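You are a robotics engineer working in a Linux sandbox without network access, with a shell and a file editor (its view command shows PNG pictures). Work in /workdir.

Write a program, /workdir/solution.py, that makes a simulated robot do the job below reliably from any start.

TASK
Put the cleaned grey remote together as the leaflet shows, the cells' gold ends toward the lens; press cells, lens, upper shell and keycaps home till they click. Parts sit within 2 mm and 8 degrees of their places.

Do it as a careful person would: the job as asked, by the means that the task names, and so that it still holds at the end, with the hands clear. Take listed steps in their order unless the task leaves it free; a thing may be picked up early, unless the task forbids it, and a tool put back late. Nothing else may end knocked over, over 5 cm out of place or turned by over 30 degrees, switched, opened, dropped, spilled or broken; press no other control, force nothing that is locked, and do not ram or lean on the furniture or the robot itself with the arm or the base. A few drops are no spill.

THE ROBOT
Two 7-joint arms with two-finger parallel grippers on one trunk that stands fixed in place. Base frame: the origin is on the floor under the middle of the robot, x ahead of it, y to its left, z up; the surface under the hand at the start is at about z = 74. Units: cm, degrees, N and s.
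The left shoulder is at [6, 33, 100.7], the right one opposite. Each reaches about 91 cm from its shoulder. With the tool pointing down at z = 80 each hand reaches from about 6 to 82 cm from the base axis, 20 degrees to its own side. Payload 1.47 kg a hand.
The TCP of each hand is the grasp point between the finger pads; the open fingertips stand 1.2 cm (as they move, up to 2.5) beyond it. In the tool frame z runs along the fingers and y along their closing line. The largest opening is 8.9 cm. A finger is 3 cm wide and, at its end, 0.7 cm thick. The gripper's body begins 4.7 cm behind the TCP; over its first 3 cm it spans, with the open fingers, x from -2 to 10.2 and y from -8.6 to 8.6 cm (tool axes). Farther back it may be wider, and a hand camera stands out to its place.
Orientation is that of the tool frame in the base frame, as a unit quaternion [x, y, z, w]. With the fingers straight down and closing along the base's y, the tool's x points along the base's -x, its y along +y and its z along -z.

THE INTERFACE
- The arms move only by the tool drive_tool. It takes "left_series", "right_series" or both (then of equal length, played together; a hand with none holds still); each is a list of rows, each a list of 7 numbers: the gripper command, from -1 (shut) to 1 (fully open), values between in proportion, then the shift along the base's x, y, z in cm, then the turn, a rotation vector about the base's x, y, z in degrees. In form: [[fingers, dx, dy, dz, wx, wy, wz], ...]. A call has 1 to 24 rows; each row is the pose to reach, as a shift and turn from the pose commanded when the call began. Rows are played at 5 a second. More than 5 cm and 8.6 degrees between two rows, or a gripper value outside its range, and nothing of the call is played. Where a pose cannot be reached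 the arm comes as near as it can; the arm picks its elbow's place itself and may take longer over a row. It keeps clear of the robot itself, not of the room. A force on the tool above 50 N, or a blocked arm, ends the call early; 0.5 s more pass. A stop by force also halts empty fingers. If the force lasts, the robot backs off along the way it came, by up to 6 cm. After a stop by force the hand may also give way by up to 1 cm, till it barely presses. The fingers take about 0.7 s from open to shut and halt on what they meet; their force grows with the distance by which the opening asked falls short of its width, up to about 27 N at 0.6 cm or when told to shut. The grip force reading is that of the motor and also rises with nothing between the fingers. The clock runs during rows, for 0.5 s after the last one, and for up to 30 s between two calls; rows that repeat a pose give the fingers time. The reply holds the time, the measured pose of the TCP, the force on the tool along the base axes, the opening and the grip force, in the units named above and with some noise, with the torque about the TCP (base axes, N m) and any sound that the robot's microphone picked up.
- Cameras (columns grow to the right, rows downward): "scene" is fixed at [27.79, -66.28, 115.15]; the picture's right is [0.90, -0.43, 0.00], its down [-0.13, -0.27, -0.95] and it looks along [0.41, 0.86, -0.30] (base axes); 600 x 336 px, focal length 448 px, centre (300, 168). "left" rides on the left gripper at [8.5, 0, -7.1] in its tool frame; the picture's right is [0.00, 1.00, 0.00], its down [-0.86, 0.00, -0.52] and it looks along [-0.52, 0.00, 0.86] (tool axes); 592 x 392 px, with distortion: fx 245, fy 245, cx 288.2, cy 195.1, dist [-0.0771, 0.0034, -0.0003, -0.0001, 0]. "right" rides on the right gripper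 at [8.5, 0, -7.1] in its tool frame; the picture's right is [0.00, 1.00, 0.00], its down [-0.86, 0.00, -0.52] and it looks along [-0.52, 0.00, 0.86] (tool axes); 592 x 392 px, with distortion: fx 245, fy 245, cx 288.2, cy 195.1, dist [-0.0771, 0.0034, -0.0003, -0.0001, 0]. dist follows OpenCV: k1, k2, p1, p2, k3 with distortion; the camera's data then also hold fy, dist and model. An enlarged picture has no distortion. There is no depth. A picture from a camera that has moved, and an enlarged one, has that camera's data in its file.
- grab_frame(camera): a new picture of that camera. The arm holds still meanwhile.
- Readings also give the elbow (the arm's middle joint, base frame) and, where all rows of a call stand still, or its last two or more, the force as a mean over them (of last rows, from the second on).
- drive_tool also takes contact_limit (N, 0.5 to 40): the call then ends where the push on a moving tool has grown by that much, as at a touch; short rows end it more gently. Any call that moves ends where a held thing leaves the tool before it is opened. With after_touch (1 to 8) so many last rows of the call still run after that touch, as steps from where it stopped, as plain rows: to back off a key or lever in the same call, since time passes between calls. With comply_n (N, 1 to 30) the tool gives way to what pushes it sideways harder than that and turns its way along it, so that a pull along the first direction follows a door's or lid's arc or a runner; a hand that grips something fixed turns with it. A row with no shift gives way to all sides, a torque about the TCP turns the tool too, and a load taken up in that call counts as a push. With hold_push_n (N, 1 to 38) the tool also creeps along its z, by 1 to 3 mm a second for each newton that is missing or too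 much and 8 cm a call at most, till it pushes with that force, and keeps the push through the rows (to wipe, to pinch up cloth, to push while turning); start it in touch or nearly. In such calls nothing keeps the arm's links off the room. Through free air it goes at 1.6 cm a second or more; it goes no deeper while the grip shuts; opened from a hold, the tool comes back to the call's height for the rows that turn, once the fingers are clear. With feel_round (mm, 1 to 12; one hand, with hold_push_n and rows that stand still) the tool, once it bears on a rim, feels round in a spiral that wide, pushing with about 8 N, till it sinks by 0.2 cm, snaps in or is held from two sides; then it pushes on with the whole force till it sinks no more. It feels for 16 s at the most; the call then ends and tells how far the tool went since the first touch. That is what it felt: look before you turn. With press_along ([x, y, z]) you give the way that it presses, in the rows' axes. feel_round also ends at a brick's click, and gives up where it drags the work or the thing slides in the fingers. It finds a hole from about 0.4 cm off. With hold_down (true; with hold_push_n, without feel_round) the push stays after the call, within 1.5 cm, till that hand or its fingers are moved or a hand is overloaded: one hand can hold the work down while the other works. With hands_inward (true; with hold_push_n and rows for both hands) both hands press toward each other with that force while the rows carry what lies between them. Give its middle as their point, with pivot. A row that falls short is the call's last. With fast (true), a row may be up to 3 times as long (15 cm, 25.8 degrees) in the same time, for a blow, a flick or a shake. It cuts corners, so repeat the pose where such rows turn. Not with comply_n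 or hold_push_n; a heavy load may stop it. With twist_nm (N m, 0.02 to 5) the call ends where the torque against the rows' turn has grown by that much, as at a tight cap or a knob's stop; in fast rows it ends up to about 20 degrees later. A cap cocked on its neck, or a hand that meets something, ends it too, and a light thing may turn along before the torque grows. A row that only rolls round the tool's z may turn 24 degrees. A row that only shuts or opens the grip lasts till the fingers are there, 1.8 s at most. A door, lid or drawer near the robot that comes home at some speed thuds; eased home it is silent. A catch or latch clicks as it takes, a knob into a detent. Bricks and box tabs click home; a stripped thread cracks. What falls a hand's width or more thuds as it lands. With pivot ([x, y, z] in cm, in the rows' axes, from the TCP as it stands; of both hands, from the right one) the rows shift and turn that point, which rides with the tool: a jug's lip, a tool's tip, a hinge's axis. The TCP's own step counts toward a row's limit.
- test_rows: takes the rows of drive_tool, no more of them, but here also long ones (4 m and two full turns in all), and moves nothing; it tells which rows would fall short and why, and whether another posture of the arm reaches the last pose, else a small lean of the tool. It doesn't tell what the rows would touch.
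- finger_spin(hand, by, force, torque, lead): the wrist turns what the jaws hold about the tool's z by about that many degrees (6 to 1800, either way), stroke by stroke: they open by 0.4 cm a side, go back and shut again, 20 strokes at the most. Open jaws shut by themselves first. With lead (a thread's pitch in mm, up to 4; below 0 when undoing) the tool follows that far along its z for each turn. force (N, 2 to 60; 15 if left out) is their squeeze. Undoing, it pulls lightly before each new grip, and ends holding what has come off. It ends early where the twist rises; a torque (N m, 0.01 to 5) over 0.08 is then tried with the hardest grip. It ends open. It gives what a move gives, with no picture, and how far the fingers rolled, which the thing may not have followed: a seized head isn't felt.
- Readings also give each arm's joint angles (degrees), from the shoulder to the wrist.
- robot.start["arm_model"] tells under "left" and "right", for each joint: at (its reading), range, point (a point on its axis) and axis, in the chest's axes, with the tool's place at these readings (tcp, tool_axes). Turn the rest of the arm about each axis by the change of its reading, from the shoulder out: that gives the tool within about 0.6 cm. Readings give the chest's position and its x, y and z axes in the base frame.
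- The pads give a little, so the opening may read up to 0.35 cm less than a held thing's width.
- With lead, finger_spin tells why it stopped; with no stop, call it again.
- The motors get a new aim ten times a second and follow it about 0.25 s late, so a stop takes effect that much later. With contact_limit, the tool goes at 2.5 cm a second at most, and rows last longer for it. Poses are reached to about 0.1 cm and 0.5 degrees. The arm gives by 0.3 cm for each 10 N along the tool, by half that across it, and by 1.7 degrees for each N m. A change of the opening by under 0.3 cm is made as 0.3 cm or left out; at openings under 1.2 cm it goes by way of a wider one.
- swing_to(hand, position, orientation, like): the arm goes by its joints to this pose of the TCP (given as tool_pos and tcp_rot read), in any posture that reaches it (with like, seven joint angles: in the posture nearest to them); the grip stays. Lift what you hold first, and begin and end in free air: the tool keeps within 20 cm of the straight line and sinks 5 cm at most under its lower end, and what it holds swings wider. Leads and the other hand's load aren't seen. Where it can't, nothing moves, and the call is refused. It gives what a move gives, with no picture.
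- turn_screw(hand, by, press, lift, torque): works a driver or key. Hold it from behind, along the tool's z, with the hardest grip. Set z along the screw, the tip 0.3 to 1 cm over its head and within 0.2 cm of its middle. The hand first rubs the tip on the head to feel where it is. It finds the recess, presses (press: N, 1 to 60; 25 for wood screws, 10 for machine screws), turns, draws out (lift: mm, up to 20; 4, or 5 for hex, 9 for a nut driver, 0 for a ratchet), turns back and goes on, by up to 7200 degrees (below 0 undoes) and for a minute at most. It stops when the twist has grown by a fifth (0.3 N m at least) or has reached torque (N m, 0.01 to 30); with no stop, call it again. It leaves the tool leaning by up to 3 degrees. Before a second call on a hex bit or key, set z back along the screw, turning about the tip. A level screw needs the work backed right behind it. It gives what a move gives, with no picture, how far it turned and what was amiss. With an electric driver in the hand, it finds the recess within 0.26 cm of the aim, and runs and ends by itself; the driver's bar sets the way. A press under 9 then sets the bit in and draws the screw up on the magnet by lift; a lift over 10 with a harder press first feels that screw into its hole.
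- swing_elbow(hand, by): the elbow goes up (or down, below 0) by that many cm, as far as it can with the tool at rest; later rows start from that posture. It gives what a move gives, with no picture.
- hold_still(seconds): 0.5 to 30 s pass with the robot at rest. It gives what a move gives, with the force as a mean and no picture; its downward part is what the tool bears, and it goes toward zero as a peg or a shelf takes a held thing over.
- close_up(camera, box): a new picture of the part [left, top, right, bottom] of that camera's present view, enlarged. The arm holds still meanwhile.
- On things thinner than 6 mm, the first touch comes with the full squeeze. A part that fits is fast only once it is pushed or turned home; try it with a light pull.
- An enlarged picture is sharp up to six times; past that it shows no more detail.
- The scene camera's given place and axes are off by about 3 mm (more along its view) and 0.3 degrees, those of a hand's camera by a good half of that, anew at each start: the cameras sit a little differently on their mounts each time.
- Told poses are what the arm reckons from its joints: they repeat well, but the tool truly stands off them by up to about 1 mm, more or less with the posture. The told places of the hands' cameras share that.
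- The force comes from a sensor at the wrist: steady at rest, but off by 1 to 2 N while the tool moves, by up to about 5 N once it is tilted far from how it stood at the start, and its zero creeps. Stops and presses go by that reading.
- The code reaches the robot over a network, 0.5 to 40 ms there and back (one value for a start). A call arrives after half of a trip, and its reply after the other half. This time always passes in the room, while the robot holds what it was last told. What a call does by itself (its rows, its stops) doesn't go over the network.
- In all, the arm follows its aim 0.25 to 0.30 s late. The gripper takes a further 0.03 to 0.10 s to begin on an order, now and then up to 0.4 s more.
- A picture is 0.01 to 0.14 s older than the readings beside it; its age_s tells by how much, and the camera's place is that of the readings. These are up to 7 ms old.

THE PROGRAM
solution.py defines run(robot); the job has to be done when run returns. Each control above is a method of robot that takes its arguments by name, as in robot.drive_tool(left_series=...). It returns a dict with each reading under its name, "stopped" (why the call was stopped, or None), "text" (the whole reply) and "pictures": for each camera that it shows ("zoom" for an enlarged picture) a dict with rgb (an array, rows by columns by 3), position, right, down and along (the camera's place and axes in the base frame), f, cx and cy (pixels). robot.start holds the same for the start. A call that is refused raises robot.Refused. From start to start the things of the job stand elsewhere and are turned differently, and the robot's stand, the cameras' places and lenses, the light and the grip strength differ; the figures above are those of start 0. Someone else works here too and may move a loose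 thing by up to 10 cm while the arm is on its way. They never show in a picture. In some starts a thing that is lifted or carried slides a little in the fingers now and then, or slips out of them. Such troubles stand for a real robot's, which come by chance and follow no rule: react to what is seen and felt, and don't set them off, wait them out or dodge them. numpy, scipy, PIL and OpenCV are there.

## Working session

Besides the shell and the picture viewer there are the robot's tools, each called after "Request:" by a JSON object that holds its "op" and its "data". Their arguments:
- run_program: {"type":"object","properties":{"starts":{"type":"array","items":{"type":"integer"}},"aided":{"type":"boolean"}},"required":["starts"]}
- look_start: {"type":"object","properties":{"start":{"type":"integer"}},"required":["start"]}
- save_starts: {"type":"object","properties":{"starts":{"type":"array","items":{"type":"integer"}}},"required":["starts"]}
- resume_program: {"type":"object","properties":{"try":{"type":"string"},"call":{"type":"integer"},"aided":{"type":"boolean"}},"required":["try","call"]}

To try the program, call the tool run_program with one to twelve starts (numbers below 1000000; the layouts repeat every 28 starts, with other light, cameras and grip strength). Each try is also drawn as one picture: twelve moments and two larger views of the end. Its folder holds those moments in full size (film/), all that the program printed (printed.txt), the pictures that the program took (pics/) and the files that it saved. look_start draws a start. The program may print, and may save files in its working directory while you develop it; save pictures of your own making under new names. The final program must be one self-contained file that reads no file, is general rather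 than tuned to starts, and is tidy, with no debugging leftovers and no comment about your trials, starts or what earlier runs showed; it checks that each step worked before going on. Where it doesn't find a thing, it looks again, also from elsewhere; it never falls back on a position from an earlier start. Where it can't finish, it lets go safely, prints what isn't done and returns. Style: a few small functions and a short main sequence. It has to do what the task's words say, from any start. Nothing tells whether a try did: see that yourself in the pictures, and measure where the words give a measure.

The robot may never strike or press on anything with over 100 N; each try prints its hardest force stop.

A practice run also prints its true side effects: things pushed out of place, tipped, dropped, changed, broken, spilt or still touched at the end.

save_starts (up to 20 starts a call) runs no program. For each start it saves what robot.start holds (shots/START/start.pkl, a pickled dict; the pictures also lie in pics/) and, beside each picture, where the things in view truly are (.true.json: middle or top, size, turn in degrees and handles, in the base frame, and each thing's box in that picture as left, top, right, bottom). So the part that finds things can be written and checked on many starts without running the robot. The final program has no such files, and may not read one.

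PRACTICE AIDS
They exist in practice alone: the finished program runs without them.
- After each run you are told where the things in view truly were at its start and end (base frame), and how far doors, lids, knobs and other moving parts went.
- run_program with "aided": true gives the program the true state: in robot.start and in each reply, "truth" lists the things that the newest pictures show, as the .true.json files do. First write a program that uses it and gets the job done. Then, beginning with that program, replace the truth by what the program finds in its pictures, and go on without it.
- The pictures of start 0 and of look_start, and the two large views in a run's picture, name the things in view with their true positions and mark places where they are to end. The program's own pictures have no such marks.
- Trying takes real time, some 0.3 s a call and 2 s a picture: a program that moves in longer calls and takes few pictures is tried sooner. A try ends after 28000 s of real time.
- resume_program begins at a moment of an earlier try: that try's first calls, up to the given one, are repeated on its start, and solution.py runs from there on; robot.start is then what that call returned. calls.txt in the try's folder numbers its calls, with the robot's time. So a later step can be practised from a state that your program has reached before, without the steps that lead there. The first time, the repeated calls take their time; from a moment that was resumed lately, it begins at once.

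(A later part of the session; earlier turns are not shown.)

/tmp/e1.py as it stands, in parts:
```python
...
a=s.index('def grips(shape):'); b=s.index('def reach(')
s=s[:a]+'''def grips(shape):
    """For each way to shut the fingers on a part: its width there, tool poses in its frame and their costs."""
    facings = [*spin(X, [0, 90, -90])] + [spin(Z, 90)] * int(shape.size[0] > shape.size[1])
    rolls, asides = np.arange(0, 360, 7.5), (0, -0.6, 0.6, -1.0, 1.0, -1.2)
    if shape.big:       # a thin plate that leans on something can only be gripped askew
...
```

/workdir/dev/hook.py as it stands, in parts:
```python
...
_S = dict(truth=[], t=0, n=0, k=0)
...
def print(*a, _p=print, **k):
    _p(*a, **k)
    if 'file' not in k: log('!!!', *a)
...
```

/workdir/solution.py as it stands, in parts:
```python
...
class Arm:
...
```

```bash
cd /workdir && cat src/5_plan.py && cat dev/hook.py | head -120
```

```text
# ---------------------------------------------------------------- planning

HOVER = 3.5         # height of a hand over its goal before it goes down
DETOUR = 11         # cost above which a part is rather laid down and gripped anew


def hand_points(arm):
    """Points on the hand and on what it holds."""
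    held = put(inv(arm.load.grip), arm.load.thing.shape.points[::3]) if arm.load else np.zeros((0, 3))
    return np.vstack([BODY, finger_points(arm.opening, 0)[::3], held])


def travel(arm, goal, relief):
    """Swings the hand to a pose, by way of higher ones where it would come near something."""
    best = None
    for lift in (0, 3, 7, 12, 18):
        ends = np.array([pose(unit(SHOULDER[arm.side] + 40 * Z - t[:3, 3]) * lift) @ t for t in (arm.tool, goal)])
        q, strain = postures(arm.side, ends)
        if not lift:
            q[0], strain[0] = arm.joints, 0
        if np.isfinite(strain).all():
            gaps = relief.gap(tool_at(arm.side, np.linspace(q[0], q[1], 30)), hand_points(arm))
            room = min(0, gaps.min() - min(1.3, gaps[0] - 0.25, gaps[-1] - 0.25))
            if best is None or room > best[0]:
                best = room, lift, ends, q[1]
    if best is None or best[0] < -0.6:
        raise Trouble(f'no clear way for the {arm.side} arm')
    _, lift, ends, joints = best
    if lift:
        arm.line(ends[0])
    arm.swing(ends[1], joints)
    if lift:
        arm.line(goal)


def viewpoint(arm, point, distance, slant, earlier, relief):
    """Cost and tool pose of a slanting look at a point, from another side than the earlier views."""
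    bearing, tilt, yaw, back, aside = RANDOM.uniform([0, 0, 0, -2, -35], [360, 45, 360, 22, 35], (3000, 5)).T
    frames = spin(Z, bearing) @ spin(Y, tilt) @ spin(Z, yaw) @ DOWN
    sight = (frames @ spin(Y, -back) @ spin(X, aside))[:, :3, 2]
    tools = pose(point - distance * sight) @ frames @ pose(-CAMERA)
    q, cost = postures(arm.side, tools)
    cost += abs(q - arm.joints).max(1) / 120 + abs(angle(sight, -Z) - slant) / 8
    cost += np.maximum(0, 33 - tools[:, 0, 3]) / 2      # keep away from the trunk
    for view in earlier:
        cost += np.maximum(0, 1.6 * slant - angle(sight, point - view.eye)) / 12
    line = point - sight[:, None] * np.linspace(1.5, distance, 20)[:, None]
    cost += 3 * np.clip(0.7 - (line[..., 2] - relief.at(line)).min(1), 0, 2)
    cost[relief.gap(tools, hand_points(arm)) < 1.6] = np.inf
    return cost.min(), tools[cost.argmin()]


def grips(shape):
    """For each way to shut the fingers on a part: its width there, tool poses in its frame and their costs."""
    facings = [*spin(X, [0, 90, -90])] + [spin(Z, 90)] * int(shape.size[0] > shape.size[1])
    rolls, asides = np.arange(0, 360, 7.5), (0, -0.6, 0.6, -1.0, 1.0, -1.2)
    if shape.big:
        facings, rolls, asides = spin(Z, [0, 180]), rolls[abs(rolls - 180) < 40], np.arange(-6, 6.5, 1)
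    for facing in facings:
        across = shape.points @ facing[:3, 1]
        width, face = 2 * across.max(), shape.points[across > across.max() - 0.002]
        endwise = shape.round and abs(facing[2, 1]) > 0.9
        roll, aside, beyond = lattice([0] if endwise else rolls, asides, np.arange(-0.3, 0.46, 0.075)).T
        tools = facing @ spin(Y, roll) @ pose(np.c_[-aside * (not shape.big), 0 * roll, beyond - tip(width)])
        touch = put(inv(tools), lattice(*np.linspace(face.min(0), face.max(0), 5).T))
        bite = np.minimum(1.4 - abs(touch[..., 0]), tip(width) - 0.1 - touch[..., 2]).max(1)
        tools[:, 0, 3] += aside * shape.big
        cost = 12 * np.maximum(0, 0.55 - bite) ** 2 + 0.5 * abs(aside) - 0.5 * np.minimum(bite, 1)
        firm = bite > (0.18 if shape.big else 0.05)
        yield width, tools[firm], cost[firm]


def reach(frames, holds, fingers, relief, drop, whim):
    """Per arm and grip: the least cost among a part's like poses, and the tool pose that has it."""
    tools = frames[:, None] @ holds
    tilt = angle(tools[..., :3, 2], -Z)
    gap = np.full(tilt.shape, -np.inf)
    gap[tilt < 55] = relief.gap(tools[tilt < 55], fingers)
    free = gap >= -drop
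    free[free] = relief.gap(tools[free], BODY) > 0.7
    tight = np.clip(np.minimum(gap[free], 0) - relief.gap(tools[free], fingers + 0.18 * np.sign(fingers) * [1, 1, 0]), 0, 0.5)
    costs = tilt[free] / 30 + 4 * np.maximum(0, 0.25 - gap[free]) + 3 * tight
    costs += ((tools[free] - frames[0])[:, :3, 1:] * whim * RANDOM.normal(size=(3, 3))).sum((1, 2))
    options = {}
    for side in SHOULDER:
        cost = np.full(tilt.shape, np.inf)
        cost[free] = costs + np.maximum(postures(side, tools[free])[1], postures(side, pose(HOVER * Z) @ tools[free])[1])
        best = cost.argmin(0), np.arange(len(holds))
        options[side] = cost[best], tools[best]
    return options


def landing(part, frames):
    """How many tippings from upright a part will lie when let go in these poses, and how near it is to falling otherwise."""
    half, up = part.shape.size / 2, np.vstack([part.seat[2, :3], frames[:, 2, :3]])
    if part.shape.round:
        up = np.c_[norm(up[:, :2], axis=1), 0 * up[:, 0], up[:, 2]]
    face = np.eye(3)[(abs(up) / half).argmax(1)] * np.sign(up)
    lean = (abs(up) * (face == 0) / (half - part.shape.bevel)).max(1) / (up * face / half).sum(1)
    return 1 - face[1:] @ face[0], lean[1:]


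def off_mat(mat, points):
    """How far points lie beyond the work mat."""
    return norm(np.maximum(0, abs((points - mat[:3, 3]) @ mat[:3, :2]) - WORK_MAT.size[:2] / 2), axis=-1)


def free_spots(relief):
    """Places with level ground all round."""
    spots = lattice(np.arange(40, 73, 3), np.arange(-39, 40, 3), [0])
    heights = relief.at(spots[:, None] + lattice(*[np.arange(-4.5, 5, 0.75)] * 2, [0]))
    spots[:, 2] = heights.max(1)
    return spots[(np.ptp(heights, axis=1) < 0.02) & (spots[:, 2] < MAT + 0.02)]


def laying(side, part, width, holds, costs, relief, origin, seat):
    """The best way to lay a part down: its cost, the grip's index and the tool pose.

    A big part goes back to its origin, a small one onto a free spot near that, as near upright as may be.
    """
    spots, fingers, best = free_spots(relief), finger_points(width, 0.3), (np.inf, 0, None)
    if part.shape.big:
        cost, tools = reach(origin @ spin(Z, [0, 180]), holds, fingers, relief, 0.4, 0)[side]
        i = (costs + cost).argmin()
        return (costs + cost)[i], i, tools[i]
    shoulder = min(SHOULDER.values(), key=lambda s: norm(s - seat[:3, 3]))
    spot_cost = norm(spots - origin[:3, 3], axis=1) / 40 + np.maximum(0, norm((spots - shoulder)[:, :2], axis=1) - 60) / 3
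    spot_cost += 0.3 * RANDOM.random(len(spots))
    spot, yaw = lattice(range(len(spots)), [0, -25, 25, -60, 60]).reshape(-1, 2).T
    spot = spot.astype(int)
    for tilt in np.r_[-15:46:7.5, 50:66:3]:
        tool = spin(Y, -tilt) @ DOWN
        frames = tool @ inv(holds)
        tippings, lean = landing(part, frames)
        low = put(frames, part.shape.points)[..., 2].min(1)
        fall = np.maximum(0, low - put(tool, fingers)[:, 2].min() + 0.06)
        cost = costs + 10 * tippings + 8 * fall + 2 * lean + 25 * np.maximum(0, lean - 0.55) + 20 * (fall > 0.3)
        i = cost.argmin()
        if cost[i] < best[0] and len(spots):
            centred = pose([*-frames[i, :2, 3], fall[i] - low[i]]) @ tool
            tools = pose(spots[spot]) @ spin(Z, heading(side, spots[spot]) + yaw) @ centred
            strain = np.maximum(postures(side, tools)[1], postures(side, pose(HOVER * Z) @ tools)[1])
            total = cost[i] + strain + spot_cost[spot] + np.where(relief.gap(tools, BODY) > 0.5, 0, np.inf)
            best = min(best, (total.min(), i, tools[total.argmin()]), key=lambda b: b[0])
    return best


Move = namedtuple('Move', 'cost side thing width slack grip pick place direct')


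def plan(part, thing, seat, relief, busy, whim, slack=0.3):
    """How to take a part straight to its seat, or else to a place from where that is easier; None without room.

    `busy` is the arm at work, `whim` how far the choice is left to chance, and `slack` the room
    between each open finger and the part.
    """
    shape, frame, picks, moves = part.shape, thing.pose, [], []
    for width, holds, costs in grips(shape):
        take = reach(frame @ shape.turns, holds, finger_points(width, slack), relief, 0.02 if shape.thin else -0.03, whim)
        give = reach(pose(part.proud * Z) @ seat @ shape.turns, holds, finger_points(width, 0), relief, part.drop + 1e-3, whim)
        lengthwise = part.drop and abs(part.seat[0] @ holds[0, :, 1]) > 0.9      # no room for that in the lower shell
        for side in SHOULDER:
            cost = costs + take[side][0] + 0.7 * (side != busy)
            free = np.isfinite(cost)
            picks.append((side, width, holds[free], cost[free], take[side][1][free]))
            cost = cost + give[side][0] + (np.inf if lengthwise else 0)
            i = cost.argmin()
            moves.append(Move(cost[i], side, thing, width, slack, holds[i], take[side][1][i], give[side][1][i], True))
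    if min(move.cost for move in moves) > DETOUR:
        for side, width, holds, costs, tools in (pick for pick in picks if len(pick[2])):
            cost, i, place = laying(side, part, width, holds, costs, relief, thing.origin, seat)
            moves.append(Move(cost + DETOUR, side, thing, width, slack, holds[i], tools[i], place, False))
    move = min(moves, key=lambda m: m.cost)
    if np.isfinite(move.cost):
        return move
    return plan(part, thing, seat, relief, busy, whim, 0.1) if slack > 0.2 else None


def dragging(thing, relief, mat):
    """The level stroke that takes a part to where it has the most room, best of all partly over the mat's edge."""
    def sunk(points):
        return np.clip(relief.at(points) - points[..., 2], 0, 1.5)

    body = put(thing.pose, lattice(*[np.linspace(-1, 1, 13)] * 3) * np.maximum(0, thing.shape.size / 2 - 0.3))
    around = (body[::5, None] + disc(3.6, -0.6)[::4]).reshape(-1, 3)
    strokes = np.vstack([disc(2 * length, 0) for length in (range(3, 14, 2) if thing.shape.big else (2.5,))])
    blocked = np.mean([sunk(share * strokes[:, None] + body).max(1) for share in np.linspace(0.1, 1, 10)], 0)
    cost = blocked + sunk(strokes[:, None] + around).mean(1) + off_mat(mat, thing.place + strokes) / 3
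    return strokes[(cost + 0.05 * RANDOM.random(len(cost))).argmin()]


def pressing(side, point, facing, relief):
    """Cost and tool pose that put the shut fingertips on a point."""
    options = [(0, x) for x in (0, -0.6, 0.6, -1, 1)] + [(t, -1.4 * np.sign(t)) for t in (-20, -10, 10, 20, 30)]
    yaw, tilt, aside = np.array([(yaw, *option) for yaw in range(0, 360, 45) for option in options]).T
    tools = pose(point, facing) @ spin(Z, yaw) @ spin(Y, -tilt) @ DOWN @ pose(np.c_[-aside, 0 * yaw, 0 * yaw - tip(0)])
    cost = postures(side, tools)[1] + abs(tilt) / 20 + abs(aside) / 2 + (yaw % 90) / 30
    cost += 10 * np.clip(0.2 - relief.gap(tools, finger_points(0, 0.1)), 0, None)
    return cost + np.where(relief.gap(tools, BODY) > 0.7, 0, np.inf), tools


# ---- development only
import pickle, time as _time, traceback as _tb
np.set_printoptions(precision=2, suppress=True, linewidth=250)
_S = dict(truth=[], t=0, n=0, k=0)
_LOG = open('dev.log', 'w')
def log(*a):
    print(f"[{_S['n']} {_S['t']:.0f}s]", *a, file=_LOG, flush=True)
def print(*a, _p=print, **k):
    _p(*a, **k)
    if 'file' not in k: log('!!!', *a)
def compare(thing):
    T = [t for t in _S['truth'] if norm(np.array(t['centre']) - thing.pose[:3, 3]) < 3]
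    if T:
        t = min(T, key=lambda t: norm(np.array(t['centre']) - thing.pose[:3, 3]))
        log('   truth', t['name'], t['centre'], 'err', thing.pose[:3, 3] - t['centre'], 'tilt', t['tilt'], round(angle(thing.pose[:3, 2], Z)))
    else: log('   at', thing.pose[:3, 3], 'tilt', round(angle(thing.pose[:3, 2], Z)))
def keep(views, shape, f):
    ims = []
    for v, s in zip(views, f.shifts):
        v = v.shifted(s)
        im = (255 * np.clip(v.rgb / np.percentile(v.rgb, 99.7), 0, 1) ** 0.7).astype(np.uint8)
        im[v.clear == 0] = im[v.clear == 0] * 0.6
        P, _ = shape.edges(v, f.pose)
        for u in v.project(put(f.pose, P)):
            if abs(u).max() < 5000: cv2.circle(im, tuple(np.round(u).astype(int).tolist()), 1, (0, 255, 255), -1)
        ims.append(cv2.resize(im, (592, 392)))
    cv2.imwrite(f"k{_S['n']:04d}.jpg", np.hstack(ims)[..., ::-1])
class _Robot:
    def __init__(s, robot): s._r = robot; s.start = robot.start; s.Refused = robot.Refused
    def __getattr__(s, name):
        def call(**k):
            r = getattr(s._r, name)(**k); _S['n'] += 1; _S['t'] = r.get('time_s', _S['t'])
            if r.get('truth'): _S['truth'] = r['truth']
            if r.get('heard'): log('   heard', r['heard'])
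            if r.get('stopped') and 'contact_limit' not in k: log('   STOP', name, r['stopped'])
            if name == 'close_up':
                a = _S['place'].arms[k['camera']]
                _S.setdefault('pics', []).append(dict(n=_S['n'], point=_S['point'], side=a.side, tool=a.tool, opening=a.opening, camera=a.camera, gain=a.gain, load=a.load and a.load.grip, truth=r.get('truth')))
            return r
        return call
_init = Workplace.__init__
def _i(self, robot): _init(self, robot); _S['place'] = self
Workplace.__init__ = _i
_snap = Arm.snap
def _s(self, point, span): _S['point'] = point; return _snap(self, point, span)
Arm.snap = _s
_run = run
def run(robot):
    t0 = _time.time()
    try: _run(_Robot(robot))
    except Exception: print(_tb.format_exc())
    pickle.dump(_S.get('pics'), open('pics.pkl', 'wb'))
    print('seated', len(_S['place'].seated), 'calls', _S['n'], 'robot s', round(_S['t']), 'real s', round(_time.time() - t0))
def final(place):
    try:
        v = place.look(place.remote[:3, 3] + 2 * Z, 24, 25, 7, [])
        keep([v], UPPER, Fit(place.remote @ pose([0, 0, 1.95]), 0, 0, np.zeros((1, 3))))
        import os; os.rename(f"k{_S['n']:04d}.jpg", 'k9999.jpg')
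    except Exception as e: print('final', e)
```

```bash
cd /workdir && ls runs/030_start1009/pics | head -70 | tr '\n' ' '; echo; ls runs/030_start1011/pics | tail -60 | tr '\n' ' '; cat runs/030_start1011/printed.txt
```

```text
000_left.json 000_left.png 000_right.json 000_right.png 000_scene.json 000_scene.png 007_zoom.json 007_zoom.png 008_zoom.json 008_zoom.png 012_zoom.json 012_zoom.png 015_zoom.json 015_zoom.png 016_zoom.json 016_zoom.png 020_zoom.json 020_zoom.png 021_zoom.json 021_zoom.png 024_zoom.json 024_zoom.png 028_zoom.json 028_zoom.png 029_zoom.json 029_zoom.png 036_zoom.json 036_zoom.png 037_zoom.json 037_zoom.png 040_zoom.json 040_zoom.png 044_zoom.json 044_zoom.png 045_zoom.json 045_zoom.png 048_zoom.json 048_zoom.png 049_zoom.json 049_zoom.png 053_zoom.json 053_zoom.png 056_zoom.json 056_zoom.png 057_zoom.json 057_zoom.png 061_zoom.json 061_zoom.png 064_zoom.json 064_zoom.png 068_zoom.json 068_zoom.png 071_zoom.json 071_zoom.png 075_zoom.json 075_zoom.png 078_zoom.json 078_zoom.png 083_zoom.json 083_zoom.png 087_zoom.json 087_zoom.png 099_zoom.json 099_zoom.png 1000_zoom.json 1000_zoom.png 1008_zoom.json 1008_zoom.png 1016_zoom.json 1016_zoom.png 
604_zoom.json 604_zoom.png 607_zoom.json 607_zoom.png 610_zoom.json 610_zoom.png 613_zoom.json 613_zoom.png 616_zoom.json 616_zoom.png 619_zoom.json 619_zoom.png 623_zoom.json 623_zoom.png 626_zoom.json 626_zoom.png 629_zoom.json 629_zoom.png 632_zoom.json 632_zoom.png 635_zoom.json 635_zoom.png 638_zoom.json 638_zoom.png 643_zoom.json 643_zoom.png 646_zoom.json 646_zoom.png 649_zoom.json 649_zoom.png 652_zoom.json 652_zoom.png 655_zoom.json 655_zoom.png 658_zoom.json 658_zoom.png 661_zoom.json 661_zoom.png 665_zoom.json 665_zoom.png 668_zoom.json 668_zoom.png 671_zoom.json 671_zoom.png 674_zoom.json 674_zoom.png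 677_zoom.json 677_zoom.png 682_zoom.json 682_zoom.png 685_zoom.json 685_zoom.png 688_zoom.json 688_zoom.png 691_zoom.json 691_zoom.png 694_zoom.json 694_zoom.png 697_zoom.json 697_zoom.png circuit board: it slipped out of the fingers
green keycap: it no longer lies where it was
a part is nowhere to be seen; not done: green keycap, blue keycap, yellow keycap, orange keycap, white keycap, white keycap, white keycap, white keycap
```

```bash
cd /workdir && cat > sheet.py <<'E'
import sys,glob,os,cv2,numpy as np
run,lo,hi,cols,sc=sys.argv[1],int(sys.argv[2]),int(sys.argv[3]),int(sys.argv[4]),float(sys.argv[5])
fs=sorted((int(os.path.basename(f).split('_')[0]),f) for f in glob.glob(f'runs/{run}/pics/*_zoom.png'))
ims=[]
for n,f in fs:
    if lo<=n<=hi:
        im=cv2.resize(cv2.imread(f),(int(592*sc),int(392*sc)),interpolation=cv2.INTER_AREA)
        cv2.putText(im,str(n),(4,18),0,0.6,(0,255,255),2); ims.append(im)
while len(ims)%cols: ims.append(ims[0]*0)
cv2.imwrite('/tmp/a.png',np.vstack([np.hstack(ims[i:i+cols]) for i in range(0,len(ims),cols)]))
print(len(ims))
E
python3 sheet.py 030_start1009 60 260 6 0.45
```

```text
36
```

View /tmp/a.png

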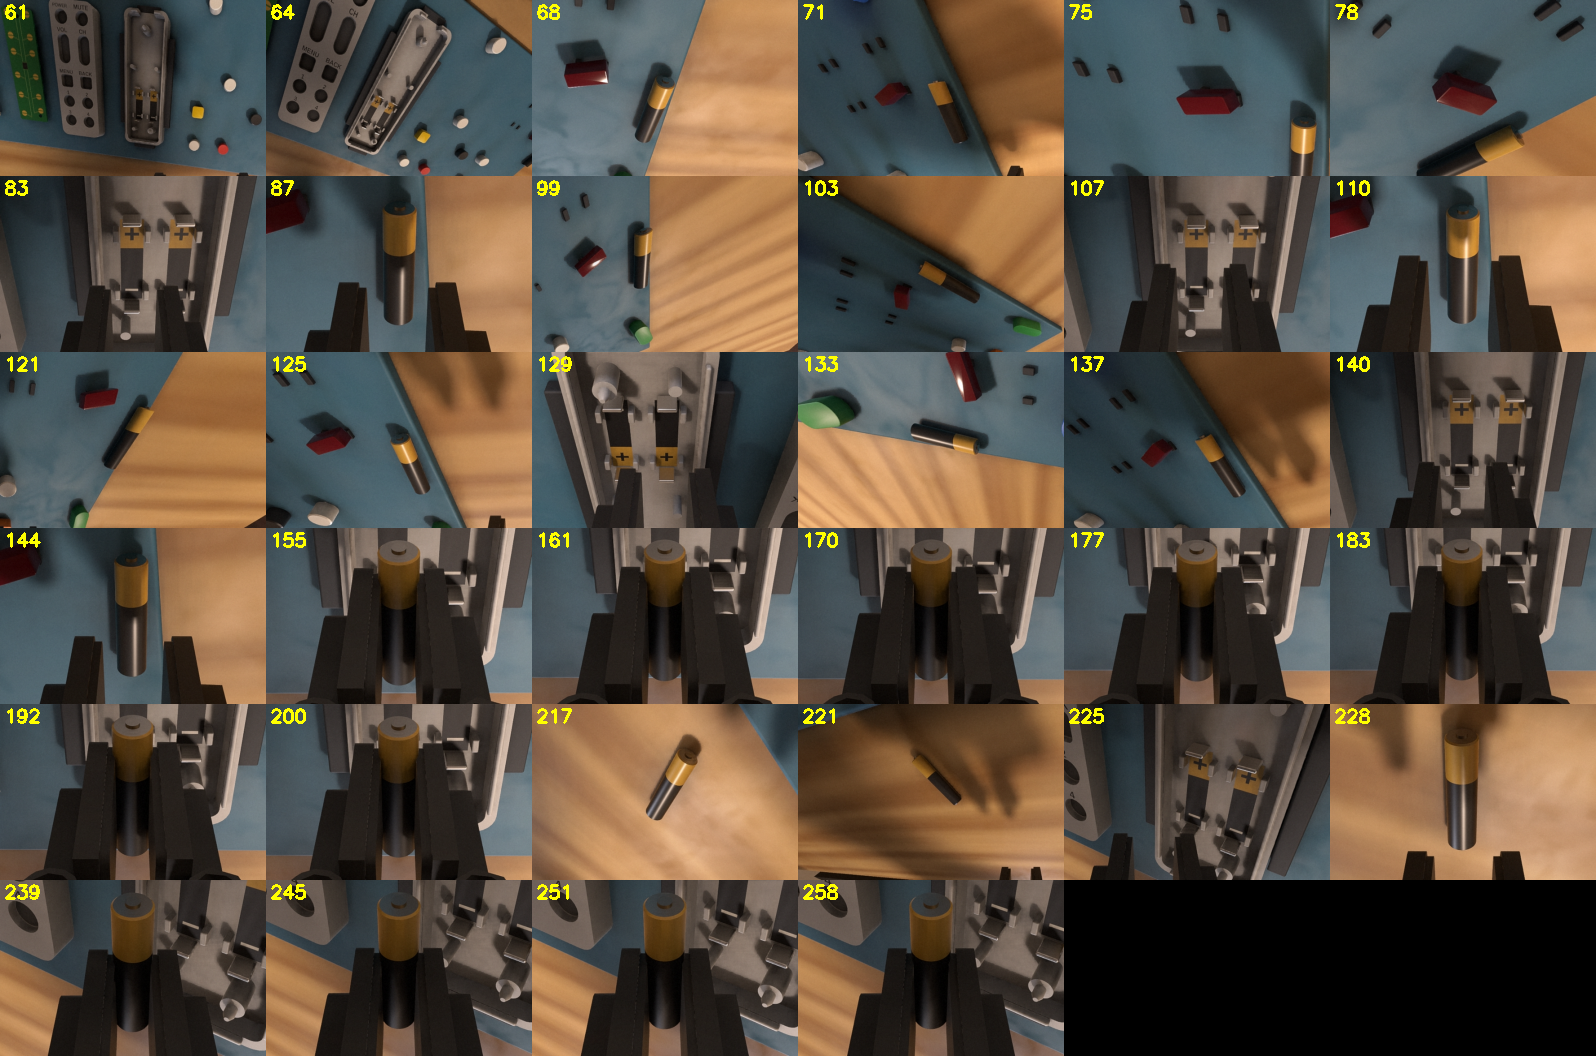

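```bash
cd /workdir && python3 - <<'E'
import cv2,numpy as np
r='runs/030_start1009/pics/'
a=[cv2.resize(cv2.imread(r+f),(800,530)) for f in ('061_zoom.png','064_zoom.png','083_zoom.png','000_left.png')]
cv2.imwrite('/tmp/a.png',np.vstack([np.hstack(a[:2]),np.hstack(a[2:])]))
E
grep -c . runs/030_start1009/calls.txt; ls runs | grep -E "start(1|29|57|85|113|141|169|197|225)$"; python3 -c "print(1009%28,1011%28)"
```

```text
3184
002_start1
029_start225
1 3
```

View /tmp/a.png

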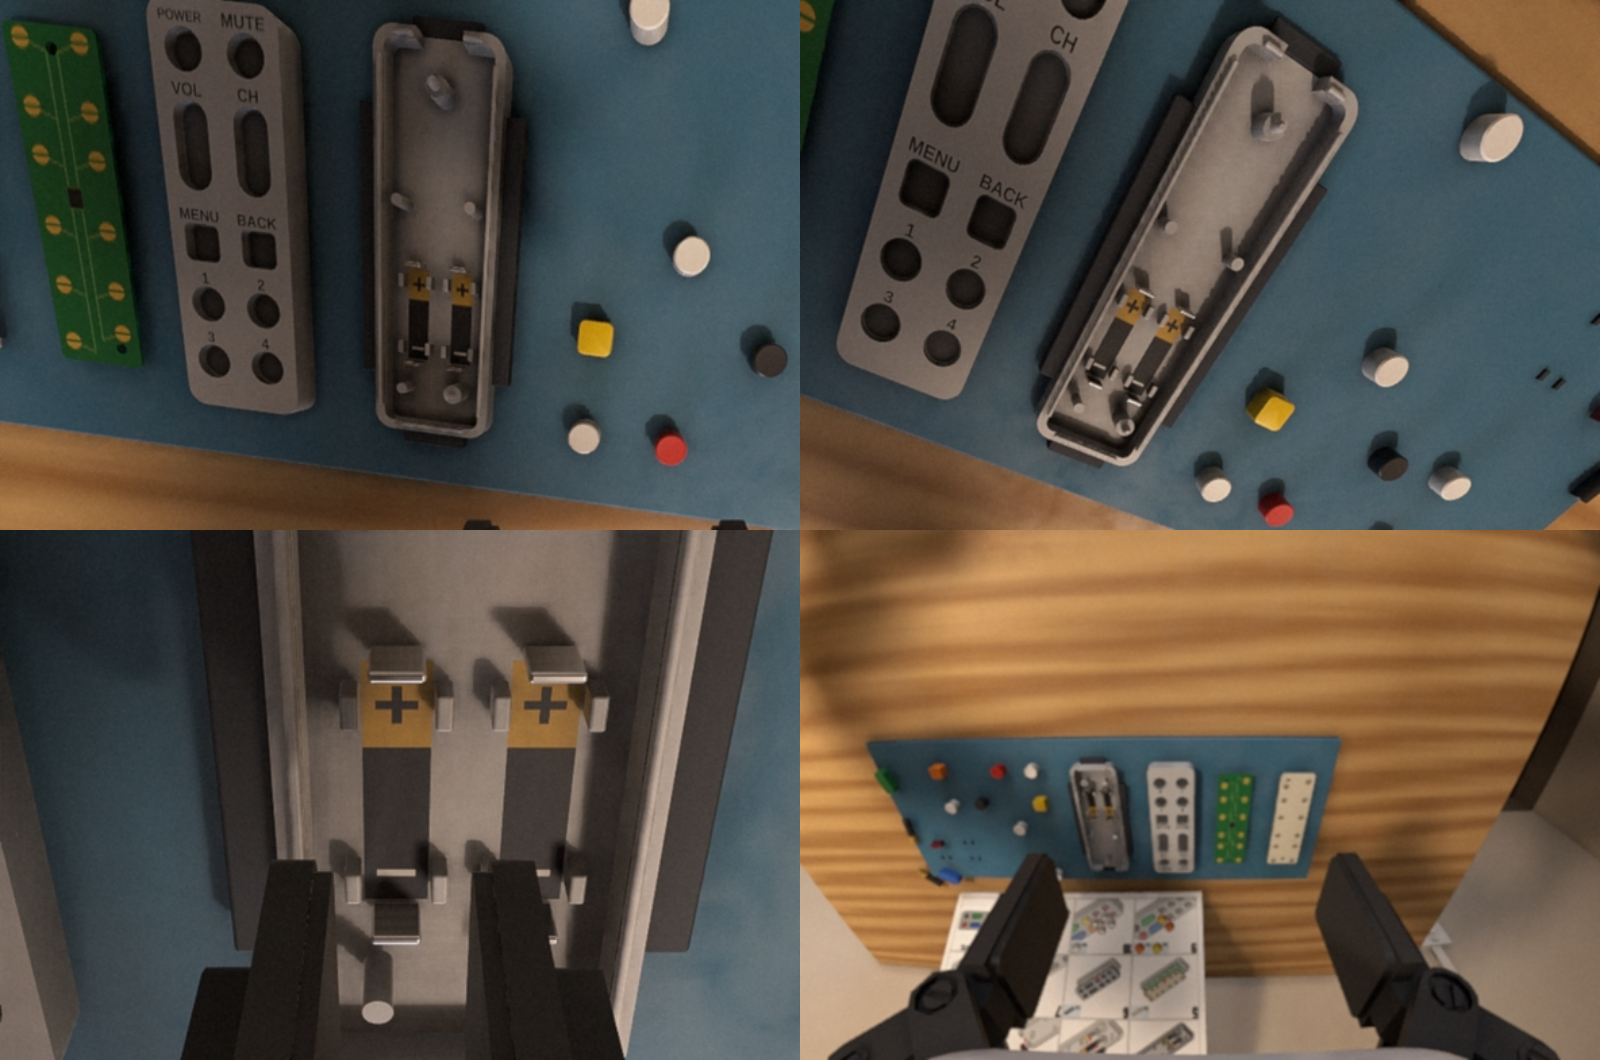

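Request:
{"op": "look_start", "data": {"start": 1009}}

```text
time_s: 0.0
left_tool_pos: [38.51, 7.18, 105.99]
left_tcp_rot: [0.0, 1.0, 0.0, 0.0]
left_contact_force: [0.0, 0.0, 0.0]
left_ft_torque: [0.0, 0.0, 0.0]
left_opening: 8.88
left_gripper_force: 0.0
left_joint angles: [46.6, -12.6, -7.2, 114.9, -1.6, 77.6, -140.1]
left_elbow: [5.61, 34.4, 130.4]
right_tool_pos: [36.55, -28.48, 108.5]
right_tcp_rot: [-0.002, 1.0, 0.003, 0.001]
right_contact_force: [0.0, 0.0, 0.0]
right_ft_torque: [0.0, 0.0, 0.0]
right_opening: 8.88
right_gripper_force: 0.1
right_joint angles: [71.6, -49.2, -38.9, 125.5, -28.3, 95.3, -139.5]
right_elbow: [3.0, -52.6, 122.9]
chest position: [0.0, -0.01, 100.68]
chest axes: [[1.0, 0.0, 0.0], [0.0, 1.0, 0.0], [0.0, 0.0, 1.0]]
pictures: runs/031_start1009/pics/000_scene.png, runs/031_start1009/pics/000_right.png, runs/031_start1009/pics/000_left.png
```

```bash
cd /workdir && cp solution.py /tmp/final_030.py && cat build.sh && cat > dev/stop.py <<'E'
_call0 = Arm.call
def _c(self, control, **k):
    if _S['n'] > 330: raise SystemError('enough')
    return _call0(self, control, **k)
Arm.call = _c
E
./build.sh dev/stop.py
```

```text
#!/bin/bash
cd /workdir
if [ "$1" = final ]; then cat src/*.py | grep -v '#D$' > solution.py; else cat src/*.py dev/hook.py $1 > solution.py; fi
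python3 -m py_compile solution.py && wc -l solution.py
1516 solution.py
```

Request:
{"op": "run_program", "data": {"starts": [1009], "aided": true}}

```text
start 1009: the program ran to its end; ended at 410 s after 331 calls; force stops 0; side effects: none; picture: runs/032_start1009/film.png
truly, at the start (base frame, cm): green circuit board middle [57.0, 13.0, 75.7], turned -90.0 degrees; cream key mat middle [57.0, 21.0, 75.7], turned -90.0 degrees; black and gold cell middle [59.1, -35.0, 75.4], turned -95.0 degrees; black and gold cell middle [69.7, -37.0, 74.5], turned 132.0 degrees; dark red lens middle [61.4, -31.3, 75.6], turned -76.0 degrees; upper remote shell middle [57.0, 4.8, 75.6], turned -90.0 degrees; round red keycap middle [49.0, -17.5, 75.5], turned -90.0 degrees; round black keycap middle [54.0, -21.5, 75.5], turned -90.0 degrees; long blue keycap middle [68.1, -31.9, 75.5], turned -36.0 degrees; long green keycap middle [50.4, -34.5, 75.5], turned -77.0 degrees; square orange keycap middle [49.0, -26.0, 75.5], turned -90.0 degrees; square yellow keycap middle [54.0, -13.0, 75.5], turned -90.0 degrees; round white keycap middle [49.0, -13.0, 75.5], turned -90.0 degrees; round white keycap middle [58.2, -17.0, 75.5], turned -90.0 degrees; round white keycap middle [54.5, -26.0, 75.5], turned -90.0 degrees; round white keycap middle [67.3, -13.7, 75.5], turned 152.0 degrees
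truly, at the end (base frame, cm): green circuit board middle [57.0, 13.0, 75.7], turned -90.0 degrees; cream key mat middle [57.0, 21.0, 75.7], turned -90.0 degrees; black and gold cell middle [39.9, -38.8, 74.5], turned -100.0 degrees; black and gold cell middle [40.6, -33.0, 74.5], turned 180.0 degrees; dark red lens middle [61.4, -31.3, 75.6], turned -76.0 degrees; upper remote shell middle [57.0, 4.8, 75.6], turned -90.0 degrees; round red keycap middle [49.0, -17.5, 75.5], turned -90.0 degrees; round black keycap middle [54.0, -21.5, 75.5], turned -90.0 degrees; long blue keycap middle [68.1, -31.9, 75.5], turned -36.0 degrees; long green keycap middle [56.3, -33.7, 75.5], turned -78.0 degrees; square orange keycap middle [49.0, -26.0, 75.5], turned -90.0 degrees; square yellow keycap middle [54.0, -13.0, 75.5], turned -90.0 degrees; round white keycap middle [49.0, -13.0, 75.5], turned -90.0 degrees; round white keycap middle [58.2, -17.0, 75.5], turned -90.0 degrees; round white keycap middle [54.5, -26.0, 75.5], turned -90.0 degrees; round white keycap middle [67.3, -13.7, 75.5], turned 152.0 degrees
cell: it does not go into its seat
cell: its seat is not to be made out
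cell: its seat is not to be made out
cell: its seat is not to be made out
cell: its seat is not to be made out
cell: its seat is not to be made out
cell: its seat is not to be made out
Traceback (most recent call last):
  File "solution.py", line 1502, in run
    try: _run(_Robot(robot))
         ~~~~^^^^^^^^^^^^^^^
  File "solution.py", line 1447, in run
    assemble(place, part)
    ~~~~~~~~^^^^^^^^^^^^^
  File "solution.py", line 1417, in assemble
    if advance(place, part, thing, mishaps):
       ~~~~~~~^^^^^^^^^^^^^^^^^^^^^^^^^^^^^
  File "solution.py", line 1392, in advance
    pick(place, move)
    ~~~~^^^^^^^^^^^^^
  File "solution.py", line 1225, in pick
    if descend(arm, goal, 0.2 * grounded, 3, way) > 0.2:
       ~~~~~~~^^^^^^^^^^^^^^^^^^^^^^^^^^^^^^^^^^^
  File "solution.py", line 1204, in descend
    arm.settle(pose(-ENTRY * way) @ goal)
    ~~~~~~~~~~^^^^^^^^^^^^^^^^^^^^^^^^^^^
  File "solution.py", line 264, in settle
    self.line(goal, step=1.5)
    ~~~~~~~~~^^^^^^^^^^^^^^^^
  File "solution.py", line 259, in line
    self.shift(step[:3], np.degrees(step[3:]), **options)
    ~~~~~~~~~~^^^^^^^^^^^^^^^^^^^^^^^^^^^^^^^^^^^^^^^^^^^
  File "solution.py", line 254, in shift
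    self.call('drive_tool', **{self.side + '_series': rows}, **options)
    ~~~~~~~~~^^^^^^^^^^^^^^^^^^^^^^^^^^^^^^^^^^^^^^^^^^^^^^^^^^^^^^^^^^
  File "solution.py", line 1514, in _c
    if _S['n'] > 330: raise SystemError('enough')
                      ^^^^^^^^^^^^^^^^^^^^^^^^^^^
SystemError: enough

seated 0 calls 331 robot s 410 real s 500
```

```bash
cd /workdir && cut -c1-200 runs/032_start1009/dev.log | head -110
```

```text
[25 22s] gauge left [-0.07 -0.1   0.37] [0.01 0.03 0.02] [194.02 206.   216.93]
[50 42s] gauge right [ 0.01 -0.06  0.08] [0.01 0.04 0.01] [247.51 253.67 267.58]
[50 42s] region [ 85.05 -11.54  75.2 ] {'any': 1031, 'teal': 5, 'wood': 4, 'green': 14, 'cream': 53, 'grey': 1007}
[50 42s] region [57.19 -4.92 75.2 ] {'any': 127, 'teal': 0, 'wood': 2, 'green': 0, 'cream': 6, 'grey': 89}
[50 42s] region [57.26  4.88 75.2 ] {'any': 105, 'teal': 0, 'wood': 0, 'green': 0, 'cream': 0, 'grey': 99}
[50 42s] region [57.16 13.03 75.2 ] {'any': 66, 'teal': 0, 'wood': 0, 'green': 60, 'cream': 0, 'grey': 0}
[50 42s] region [57.12 21.1  75.2 ] {'any': 65, 'teal': 0, 'wood': 0, 'green': 0, 'cream': 65, 'grey': 2}
[50 42s] spots grey[57.  -4.9]0.1 grey[57.2  4.9]0.0 green[57.1 13.1]0.1 cream[57.1 21.1]0.0 black[44.6  4.2]0.2 black[ 70.4 -36.4]0.3 black[ 58.5 -35. ]0.1 black[ 54.3 -21.3]0.5 black[44.8 -3.4]0.6 b
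[56 50s] big [17.6  5.8  2.4] [57.22 -4.93 75.22] q 0.74 ev 806 251
[56 50s]    at [57.22 -4.94 74.9 ] tilt 0
[62 58s] small gold [1.04 1.04 4.35] n 2 tilt 89 q 0.80 ev 249 -66
[62 58s]    truth black and gold cell [59.1, -35.0, 75.4] err [ 0.05 -0.04  0.02] tilt 0 90
[68 65s] small red [2.  0.8 0.9] n 2 tilt 1 q 0.89 ev 198 159
[68 65s]    truth dark red lens [61.4, -31.3, 75.6] err [ 0.19 -0.08  0.2 ] tilt 0 1
[68 65s] PLAN cell right cost 3.4 w 1.044 direct True [0.   0.   2.11] tilts 0 0
[72 72s] remote [-0.15  0.01  0.  ] [-0.    0.    0.24] q 0.60 d 0.26
[75 74s] relook [-0.08 -0.01  0.  ] q 0.79
[78 81s] descend [-0.04 -0.04  0.19] [-0.1  0.   0.6] stopped in row 16 (right hand): the force on the tool changed by as much as was asked; the commanded pose now lies on the row's line, as far along
[79 82s] closed 0.99 [0.3 0.  0.2]
[83 87s] in hand [-0.01 -0.02 -0.09] q 0.68 [ 0.15 -0.02 -0.25] pitch 0.4 q 0.86
[83 87s] SLID
[89 95s] descend [ 0.01 -0.03  0.63] [0.3 0.1 0.3] stopped in row 12 (right hand): the force on the tool changed by as much as was asked; the commanded pose now lies on the row's line, as far along as
[89 95s] short 0.63 rest 0
[91 97s] in hand [-0.02  0.02 -0.02] q 0.88 [-0.01  0.02 -0.03] pitch -0.1 q 0.88
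[97 105s] descend [0.07 0.03 0.34] [0.  0.  0.6] stopped in row 14 (right hand): the force on the tool changed by as much as was asked; the commanded pose now lies on the row's line, as far along as t
[97 105s] short 0.34 rest 0
[99 106s] in hand [0.02 0.02 0.  ] q 0.86 [0.02 0.02 0.  ] pitch 0.1 q 0.86
[105 113s] descend [-0.01  0.    0.7 ] [ 0.3 -0.1  0.2] stopped in row 9 (right hand): the force on the tool changed by as much as was asked; the commanded pose now lies on the row's line, as far alon
[105 113s] short 0.7 rest 0
[107 114s] in hand [ 0.   -0.01 -0.  ] q 0.87 [ 0.   -0.01 -0.  ] pitch -0.0 q 0.87
[110 121s] descend [0.09 0.07 0.35] [1.1 0.  0.9] stopped in row 15 (right hand): the force on the tool changed by as much as was asked; the commanded pose now lies on the row's line, as far along as 
[110 121s] short 0.35 rest 0
[112 122s] in hand [-0.    0.01 -0.01] q 0.86 [ 0.    0.01 -0.01] pitch 0.0 q 0.86
[115 128s] descend [0.09 0.01 0.32] [ 0.5 -0.2  0.6] stopped in row 15 (right hand): the force on the tool changed by as much as was asked; the commanded pose now lies on the row's line, as far along 
[115 128s] short 0.32 rest 0
[117 129s] in hand [-0.  0. -0.] q 0.86 [-0.    0.   -0.01] pitch -0.0 q 0.86
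[121 136s] descend [-0.02  0.04  0.32] [ 0.1 -0.1  0.2] stopped in row 15 (right hand): the force on the tool changed by as much as was asked; the commanded pose now lies on the row's line, as far alo
[121 136s] short 0.32 rest 0
[123 137s] in hand [ 0.   -0.01 -0.01] q 0.74 [ 0.02 -0.01 -0.03] pitch 0.1 q 0.75
[129 144s] descend [ 0.04 -0.01  1.13] [0.4 0.  0.4] stopped in row 7 (right hand): the force on the tool changed by as much as was asked; the commanded pose now lies on the row's line, as far along a
[129 144s] short 1.13 rest 0
[130 145s] !!! cell: it does not go into its seat
[137 157s] descend [-0.01 -0.07  0.16] [-0.1  0.   0.4] stopped in row 16 (right hand): the force on the tool changed by as much as was asked; the commanded pose now lies on the row's line, as far alo
[145 166s] small gold [1.04 1.04 4.35] n 2 tilt 90 q 0.83 ev 268 -29
[145 166s]    truth black and gold cell [39.7, -39.0, 74.5] err [ 0.14 -0.1   0.02] tilt 0 90
[145 166s] PLAN cell right cost 5.6 w 1.044 direct True [1.   0.   2.11] tilts 7 7
[149 172s] remote [-0.14 -0.05  0.  ] [-0.    0.    0.08] q 0.37 d 0.12
[149 172s] !!! cell: its seat is not to be made out
[156 181s] small gold [1.04 1.04 4.35] n 2 tilt 90 q 0.75 ev 239 -47
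[156 181s]    truth black and gold cell [39.7, -39.0, 74.5] err [ 0.12 -0.    0.02] tilt 0 90
[156 181s] PLAN cell right cost 1.1 w 1.044 direct True [1.   0.   2.11] tilts 7 7
[159 186s] remote [-0.22 -0.04  0.  ] [-0.    0.   -0.02] q 0.39 d 0.12
[159 186s] !!! cell: its seat is not to be made out
[166 194s] small gold [1.04 1.04 4.35] n 2 tilt 90 q 0.84 ev 266 -80
[166 194s]    truth black and gold cell [39.7, -39.0, 74.5] err [ 0.13 -0.09  0.02] tilt 0 90
[166 194s] !!! DRAG gold [ 39.83 -39.09  74.52] [2.08 1.39 0.  ]
[172 205s] descend [-0.05  0.03  0.17] [0.4 0.1 0. ] stopped in row 16 (right hand): the force on the tool changed by as much as was asked; the commanded pose now lies on the row's line, as far along 
[173 206s] drag [0.6  0.43 0.03] [-2.2  0.1  3.6]
[174 207s] drag [ 1.36  0.91 -0.01] [ 0.  -0.1  0. ]
[175 208s] drag [ 2.03  1.37 -0.25] [ 0.1  0.  -0.1]
[182 215s] small gold [1.04 1.04 4.35] n 2 tilt 90 q 0.76 ev 231 -43
[182 215s]    truth black and gold cell [39.9, -38.8, 74.5] err [ 0.12 -0.    0.02] tilt 23 90
[182 215s] PLAN cell right cost -0.4 w 1.044 direct True [1.   0.   2.26] tilts 7 31
[186 221s] remote [-0.11 -0.11  0.  ] [ 0.    0.   -0.32] q 0.35 d 0.01
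[186 221s] !!! cell: its seat is not to be made out
[193 228s] small gold [1.04 1.04 4.35] n 2 tilt 90 q 0.79 ev 287 6
[193 228s]    truth black and gold cell [39.9, -38.8, 74.5] err [0.15 0.03 0.02] tilt 23 90
[193 228s] PLAN cell right cost 4.9 w 1.044 direct True [1.   0.   2.11] tilts 0 0
[196 233s] remote [-0.11 -0.    0.  ] [ 0.    0.   -0.16] q 0.33 d 0.05
[196 233s] !!! cell: its seat is not to be made out
[236 270s] region [ 85.5  -11.71  75.2 ] {'any': 1068, 'teal': 4, 'wood': 3, 'green': 19, 'cream': 56, 'grey': 1048}
[236 270s] region [57.12 -4.92 75.2 ] {'any': 124, 'teal': 0, 'wood': 2, 'green': 0, 'cream': 9, 'grey': 83}
[236 270s] region [57.24  4.9  75.2 ] {'any': 104, 'teal': 0, 'wood': 0, 'green': 0, 'cream': 0, 'grey': 96}
[236 270s] region [57.18 13.03 75.2 ] {'any': 66, 'teal': 0, 'wood': 0, 'green': 61, 'cream': 0, 'grey': 0}
[236 270s] region [57.14 21.11 75.2 ] {'any': 66, 'teal': 0, 'wood': 0, 'green': 0, 'cream': 65, 'grey': 2}
[236 270s] spots grey[57.3  4.8]0.1 green[57.1 13.1]0.1 cream[57.1 21.2]0.0 black[44.6  3.5]0.1 black[44.8 -4.9]0.2 black[ 70.4 -36.4]0.4 black[ 54.2 -21.7]0.4 black[36.8 54.9]6.7 black[44.8 -2.6]1.2 
[244 283s] small gold [1.04 1.04 4.35] n 2 tilt 90 q 0.81 ev 315 -3
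[244 283s]    truth black and gold cell [69.7, -37.0, 74.5] err [ 0.21 -0.03  0.33] tilt 0 90
[244 283s] PLAN cell right cost 10.0 w 4.35 direct False [ 0.   -0.    2.28] tilts 15 15
[248 291s] relook [ 0.01  0.04 -0.  ] q 0.82
[252 298s] descend [ 0.02  0.   -0.07] [ 0.3  0.3 -0.2] None
[253 299s] closed 4.45 [0.4 0.2 0.1]
[259 311s] descend [ 0.04 -0.01  0.19] [0.3 0.2 0.2] stopped in row 17 (right hand): the force on the tool changed by as much as was asked; the commanded pose now lies on the row's line, as far along 
[269 321s] small gold [1.04 1.04 4.35] n 2 tilt 90 q 0.78 ev 247 -20
[269 321s]    truth black and gold cell [39.5, -33.0, 74.5] err [ 0.13 -0.09  0.02] tilt 11 90
[275 328s] small gold [1.04 1.04 4.35] n 2 tilt 90 q 0.68 ev 208 27
[275 328s]    truth black and gold cell [39.9, -38.8, 74.5] err [ 0.11 -0.06  0.02] tilt 23 90
[275 328s] PLAN cell left cost -6.9 w 1.044 direct True [1.   0.   2.71] tilts 15 15
[281 340s] remote [-0.16 -0.02  0.  ] [-0.   -0.   -0.08] q 0.40 d 0.02
[281 340s] !!! cell: its seat is not to be made out
[288 348s] small gold [1.04 1.04 4.35] n 2 tilt 90 q 0.73 ev 209 -67
[288 348s]    truth black and gold cell [39.5, -33.0, 74.5] err [0.07 0.   0.02] tilt 11 90
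[288 348s] PLAN cell right cost -9.9 w 1.044 direct True [-1.2   0.    2.71] tilts 15 15
[294 359s] remote [-0.26 -0.08 -0.  ] [0.   0.   0.42] q 0.29 d -0.01
[294 359s] !!! cell: its seat is not to be made out
[303 369s] small gold [1.04 1.04 4.35] n 2 tilt 90 q 0.80 ev 270 -1
[303 369s]    truth black and gold cell [39.5, -33.0, 74.5] err [ 0.15 -0.01  0.02] tilt 11 90
[303 369s] !!! DRAG gold [ 39.65 -33.01  74.52] [ 2.5 -0.   0. ]
[310 381s] descend [ 0.05 -0.01  0.16] [0.3 0.1 0.6] stopped in row 16 (right hand): the force on the tool changed by as much as was asked; the commanded pose now lies on the row's line, as far along 
[311 382s] drag [0.81 0.03 0.02] [0.2 0.6 2.7]
[312 383s] drag [ 1.59  0.   -0.09] [ 0.5 -0.6  1.2]
[313 384s] drag [ 2.47  0.02 -0.21] [ 0.2 -0.2 -0.2]
[320 391s] small gold [1.04 1.04 4.35] n 2 tilt 90 q 0.79 ev 263 -36
[320 391s]    truth black and gold cell [40.6, -33.0, 74.5] err [ 0.13 -0.04  0.02] tilt 112 90
[320 391s] PLAN cell left cost -12.3 w 1.044 direct True [-1.2   0.    2.19] tilts 15 21
[325 401s] remote [0.02 0.06 0.  ] [ 0.   0.  -0.5] q 0.42 d 0.12
[330 408s] relook [-0.07 -0.03  0.  ] q 0.75
[331 410s] !!! Traceback (most recent call last):
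  File "solution.py", line 1502, in run
    try: _run(_Robot(robot))
```

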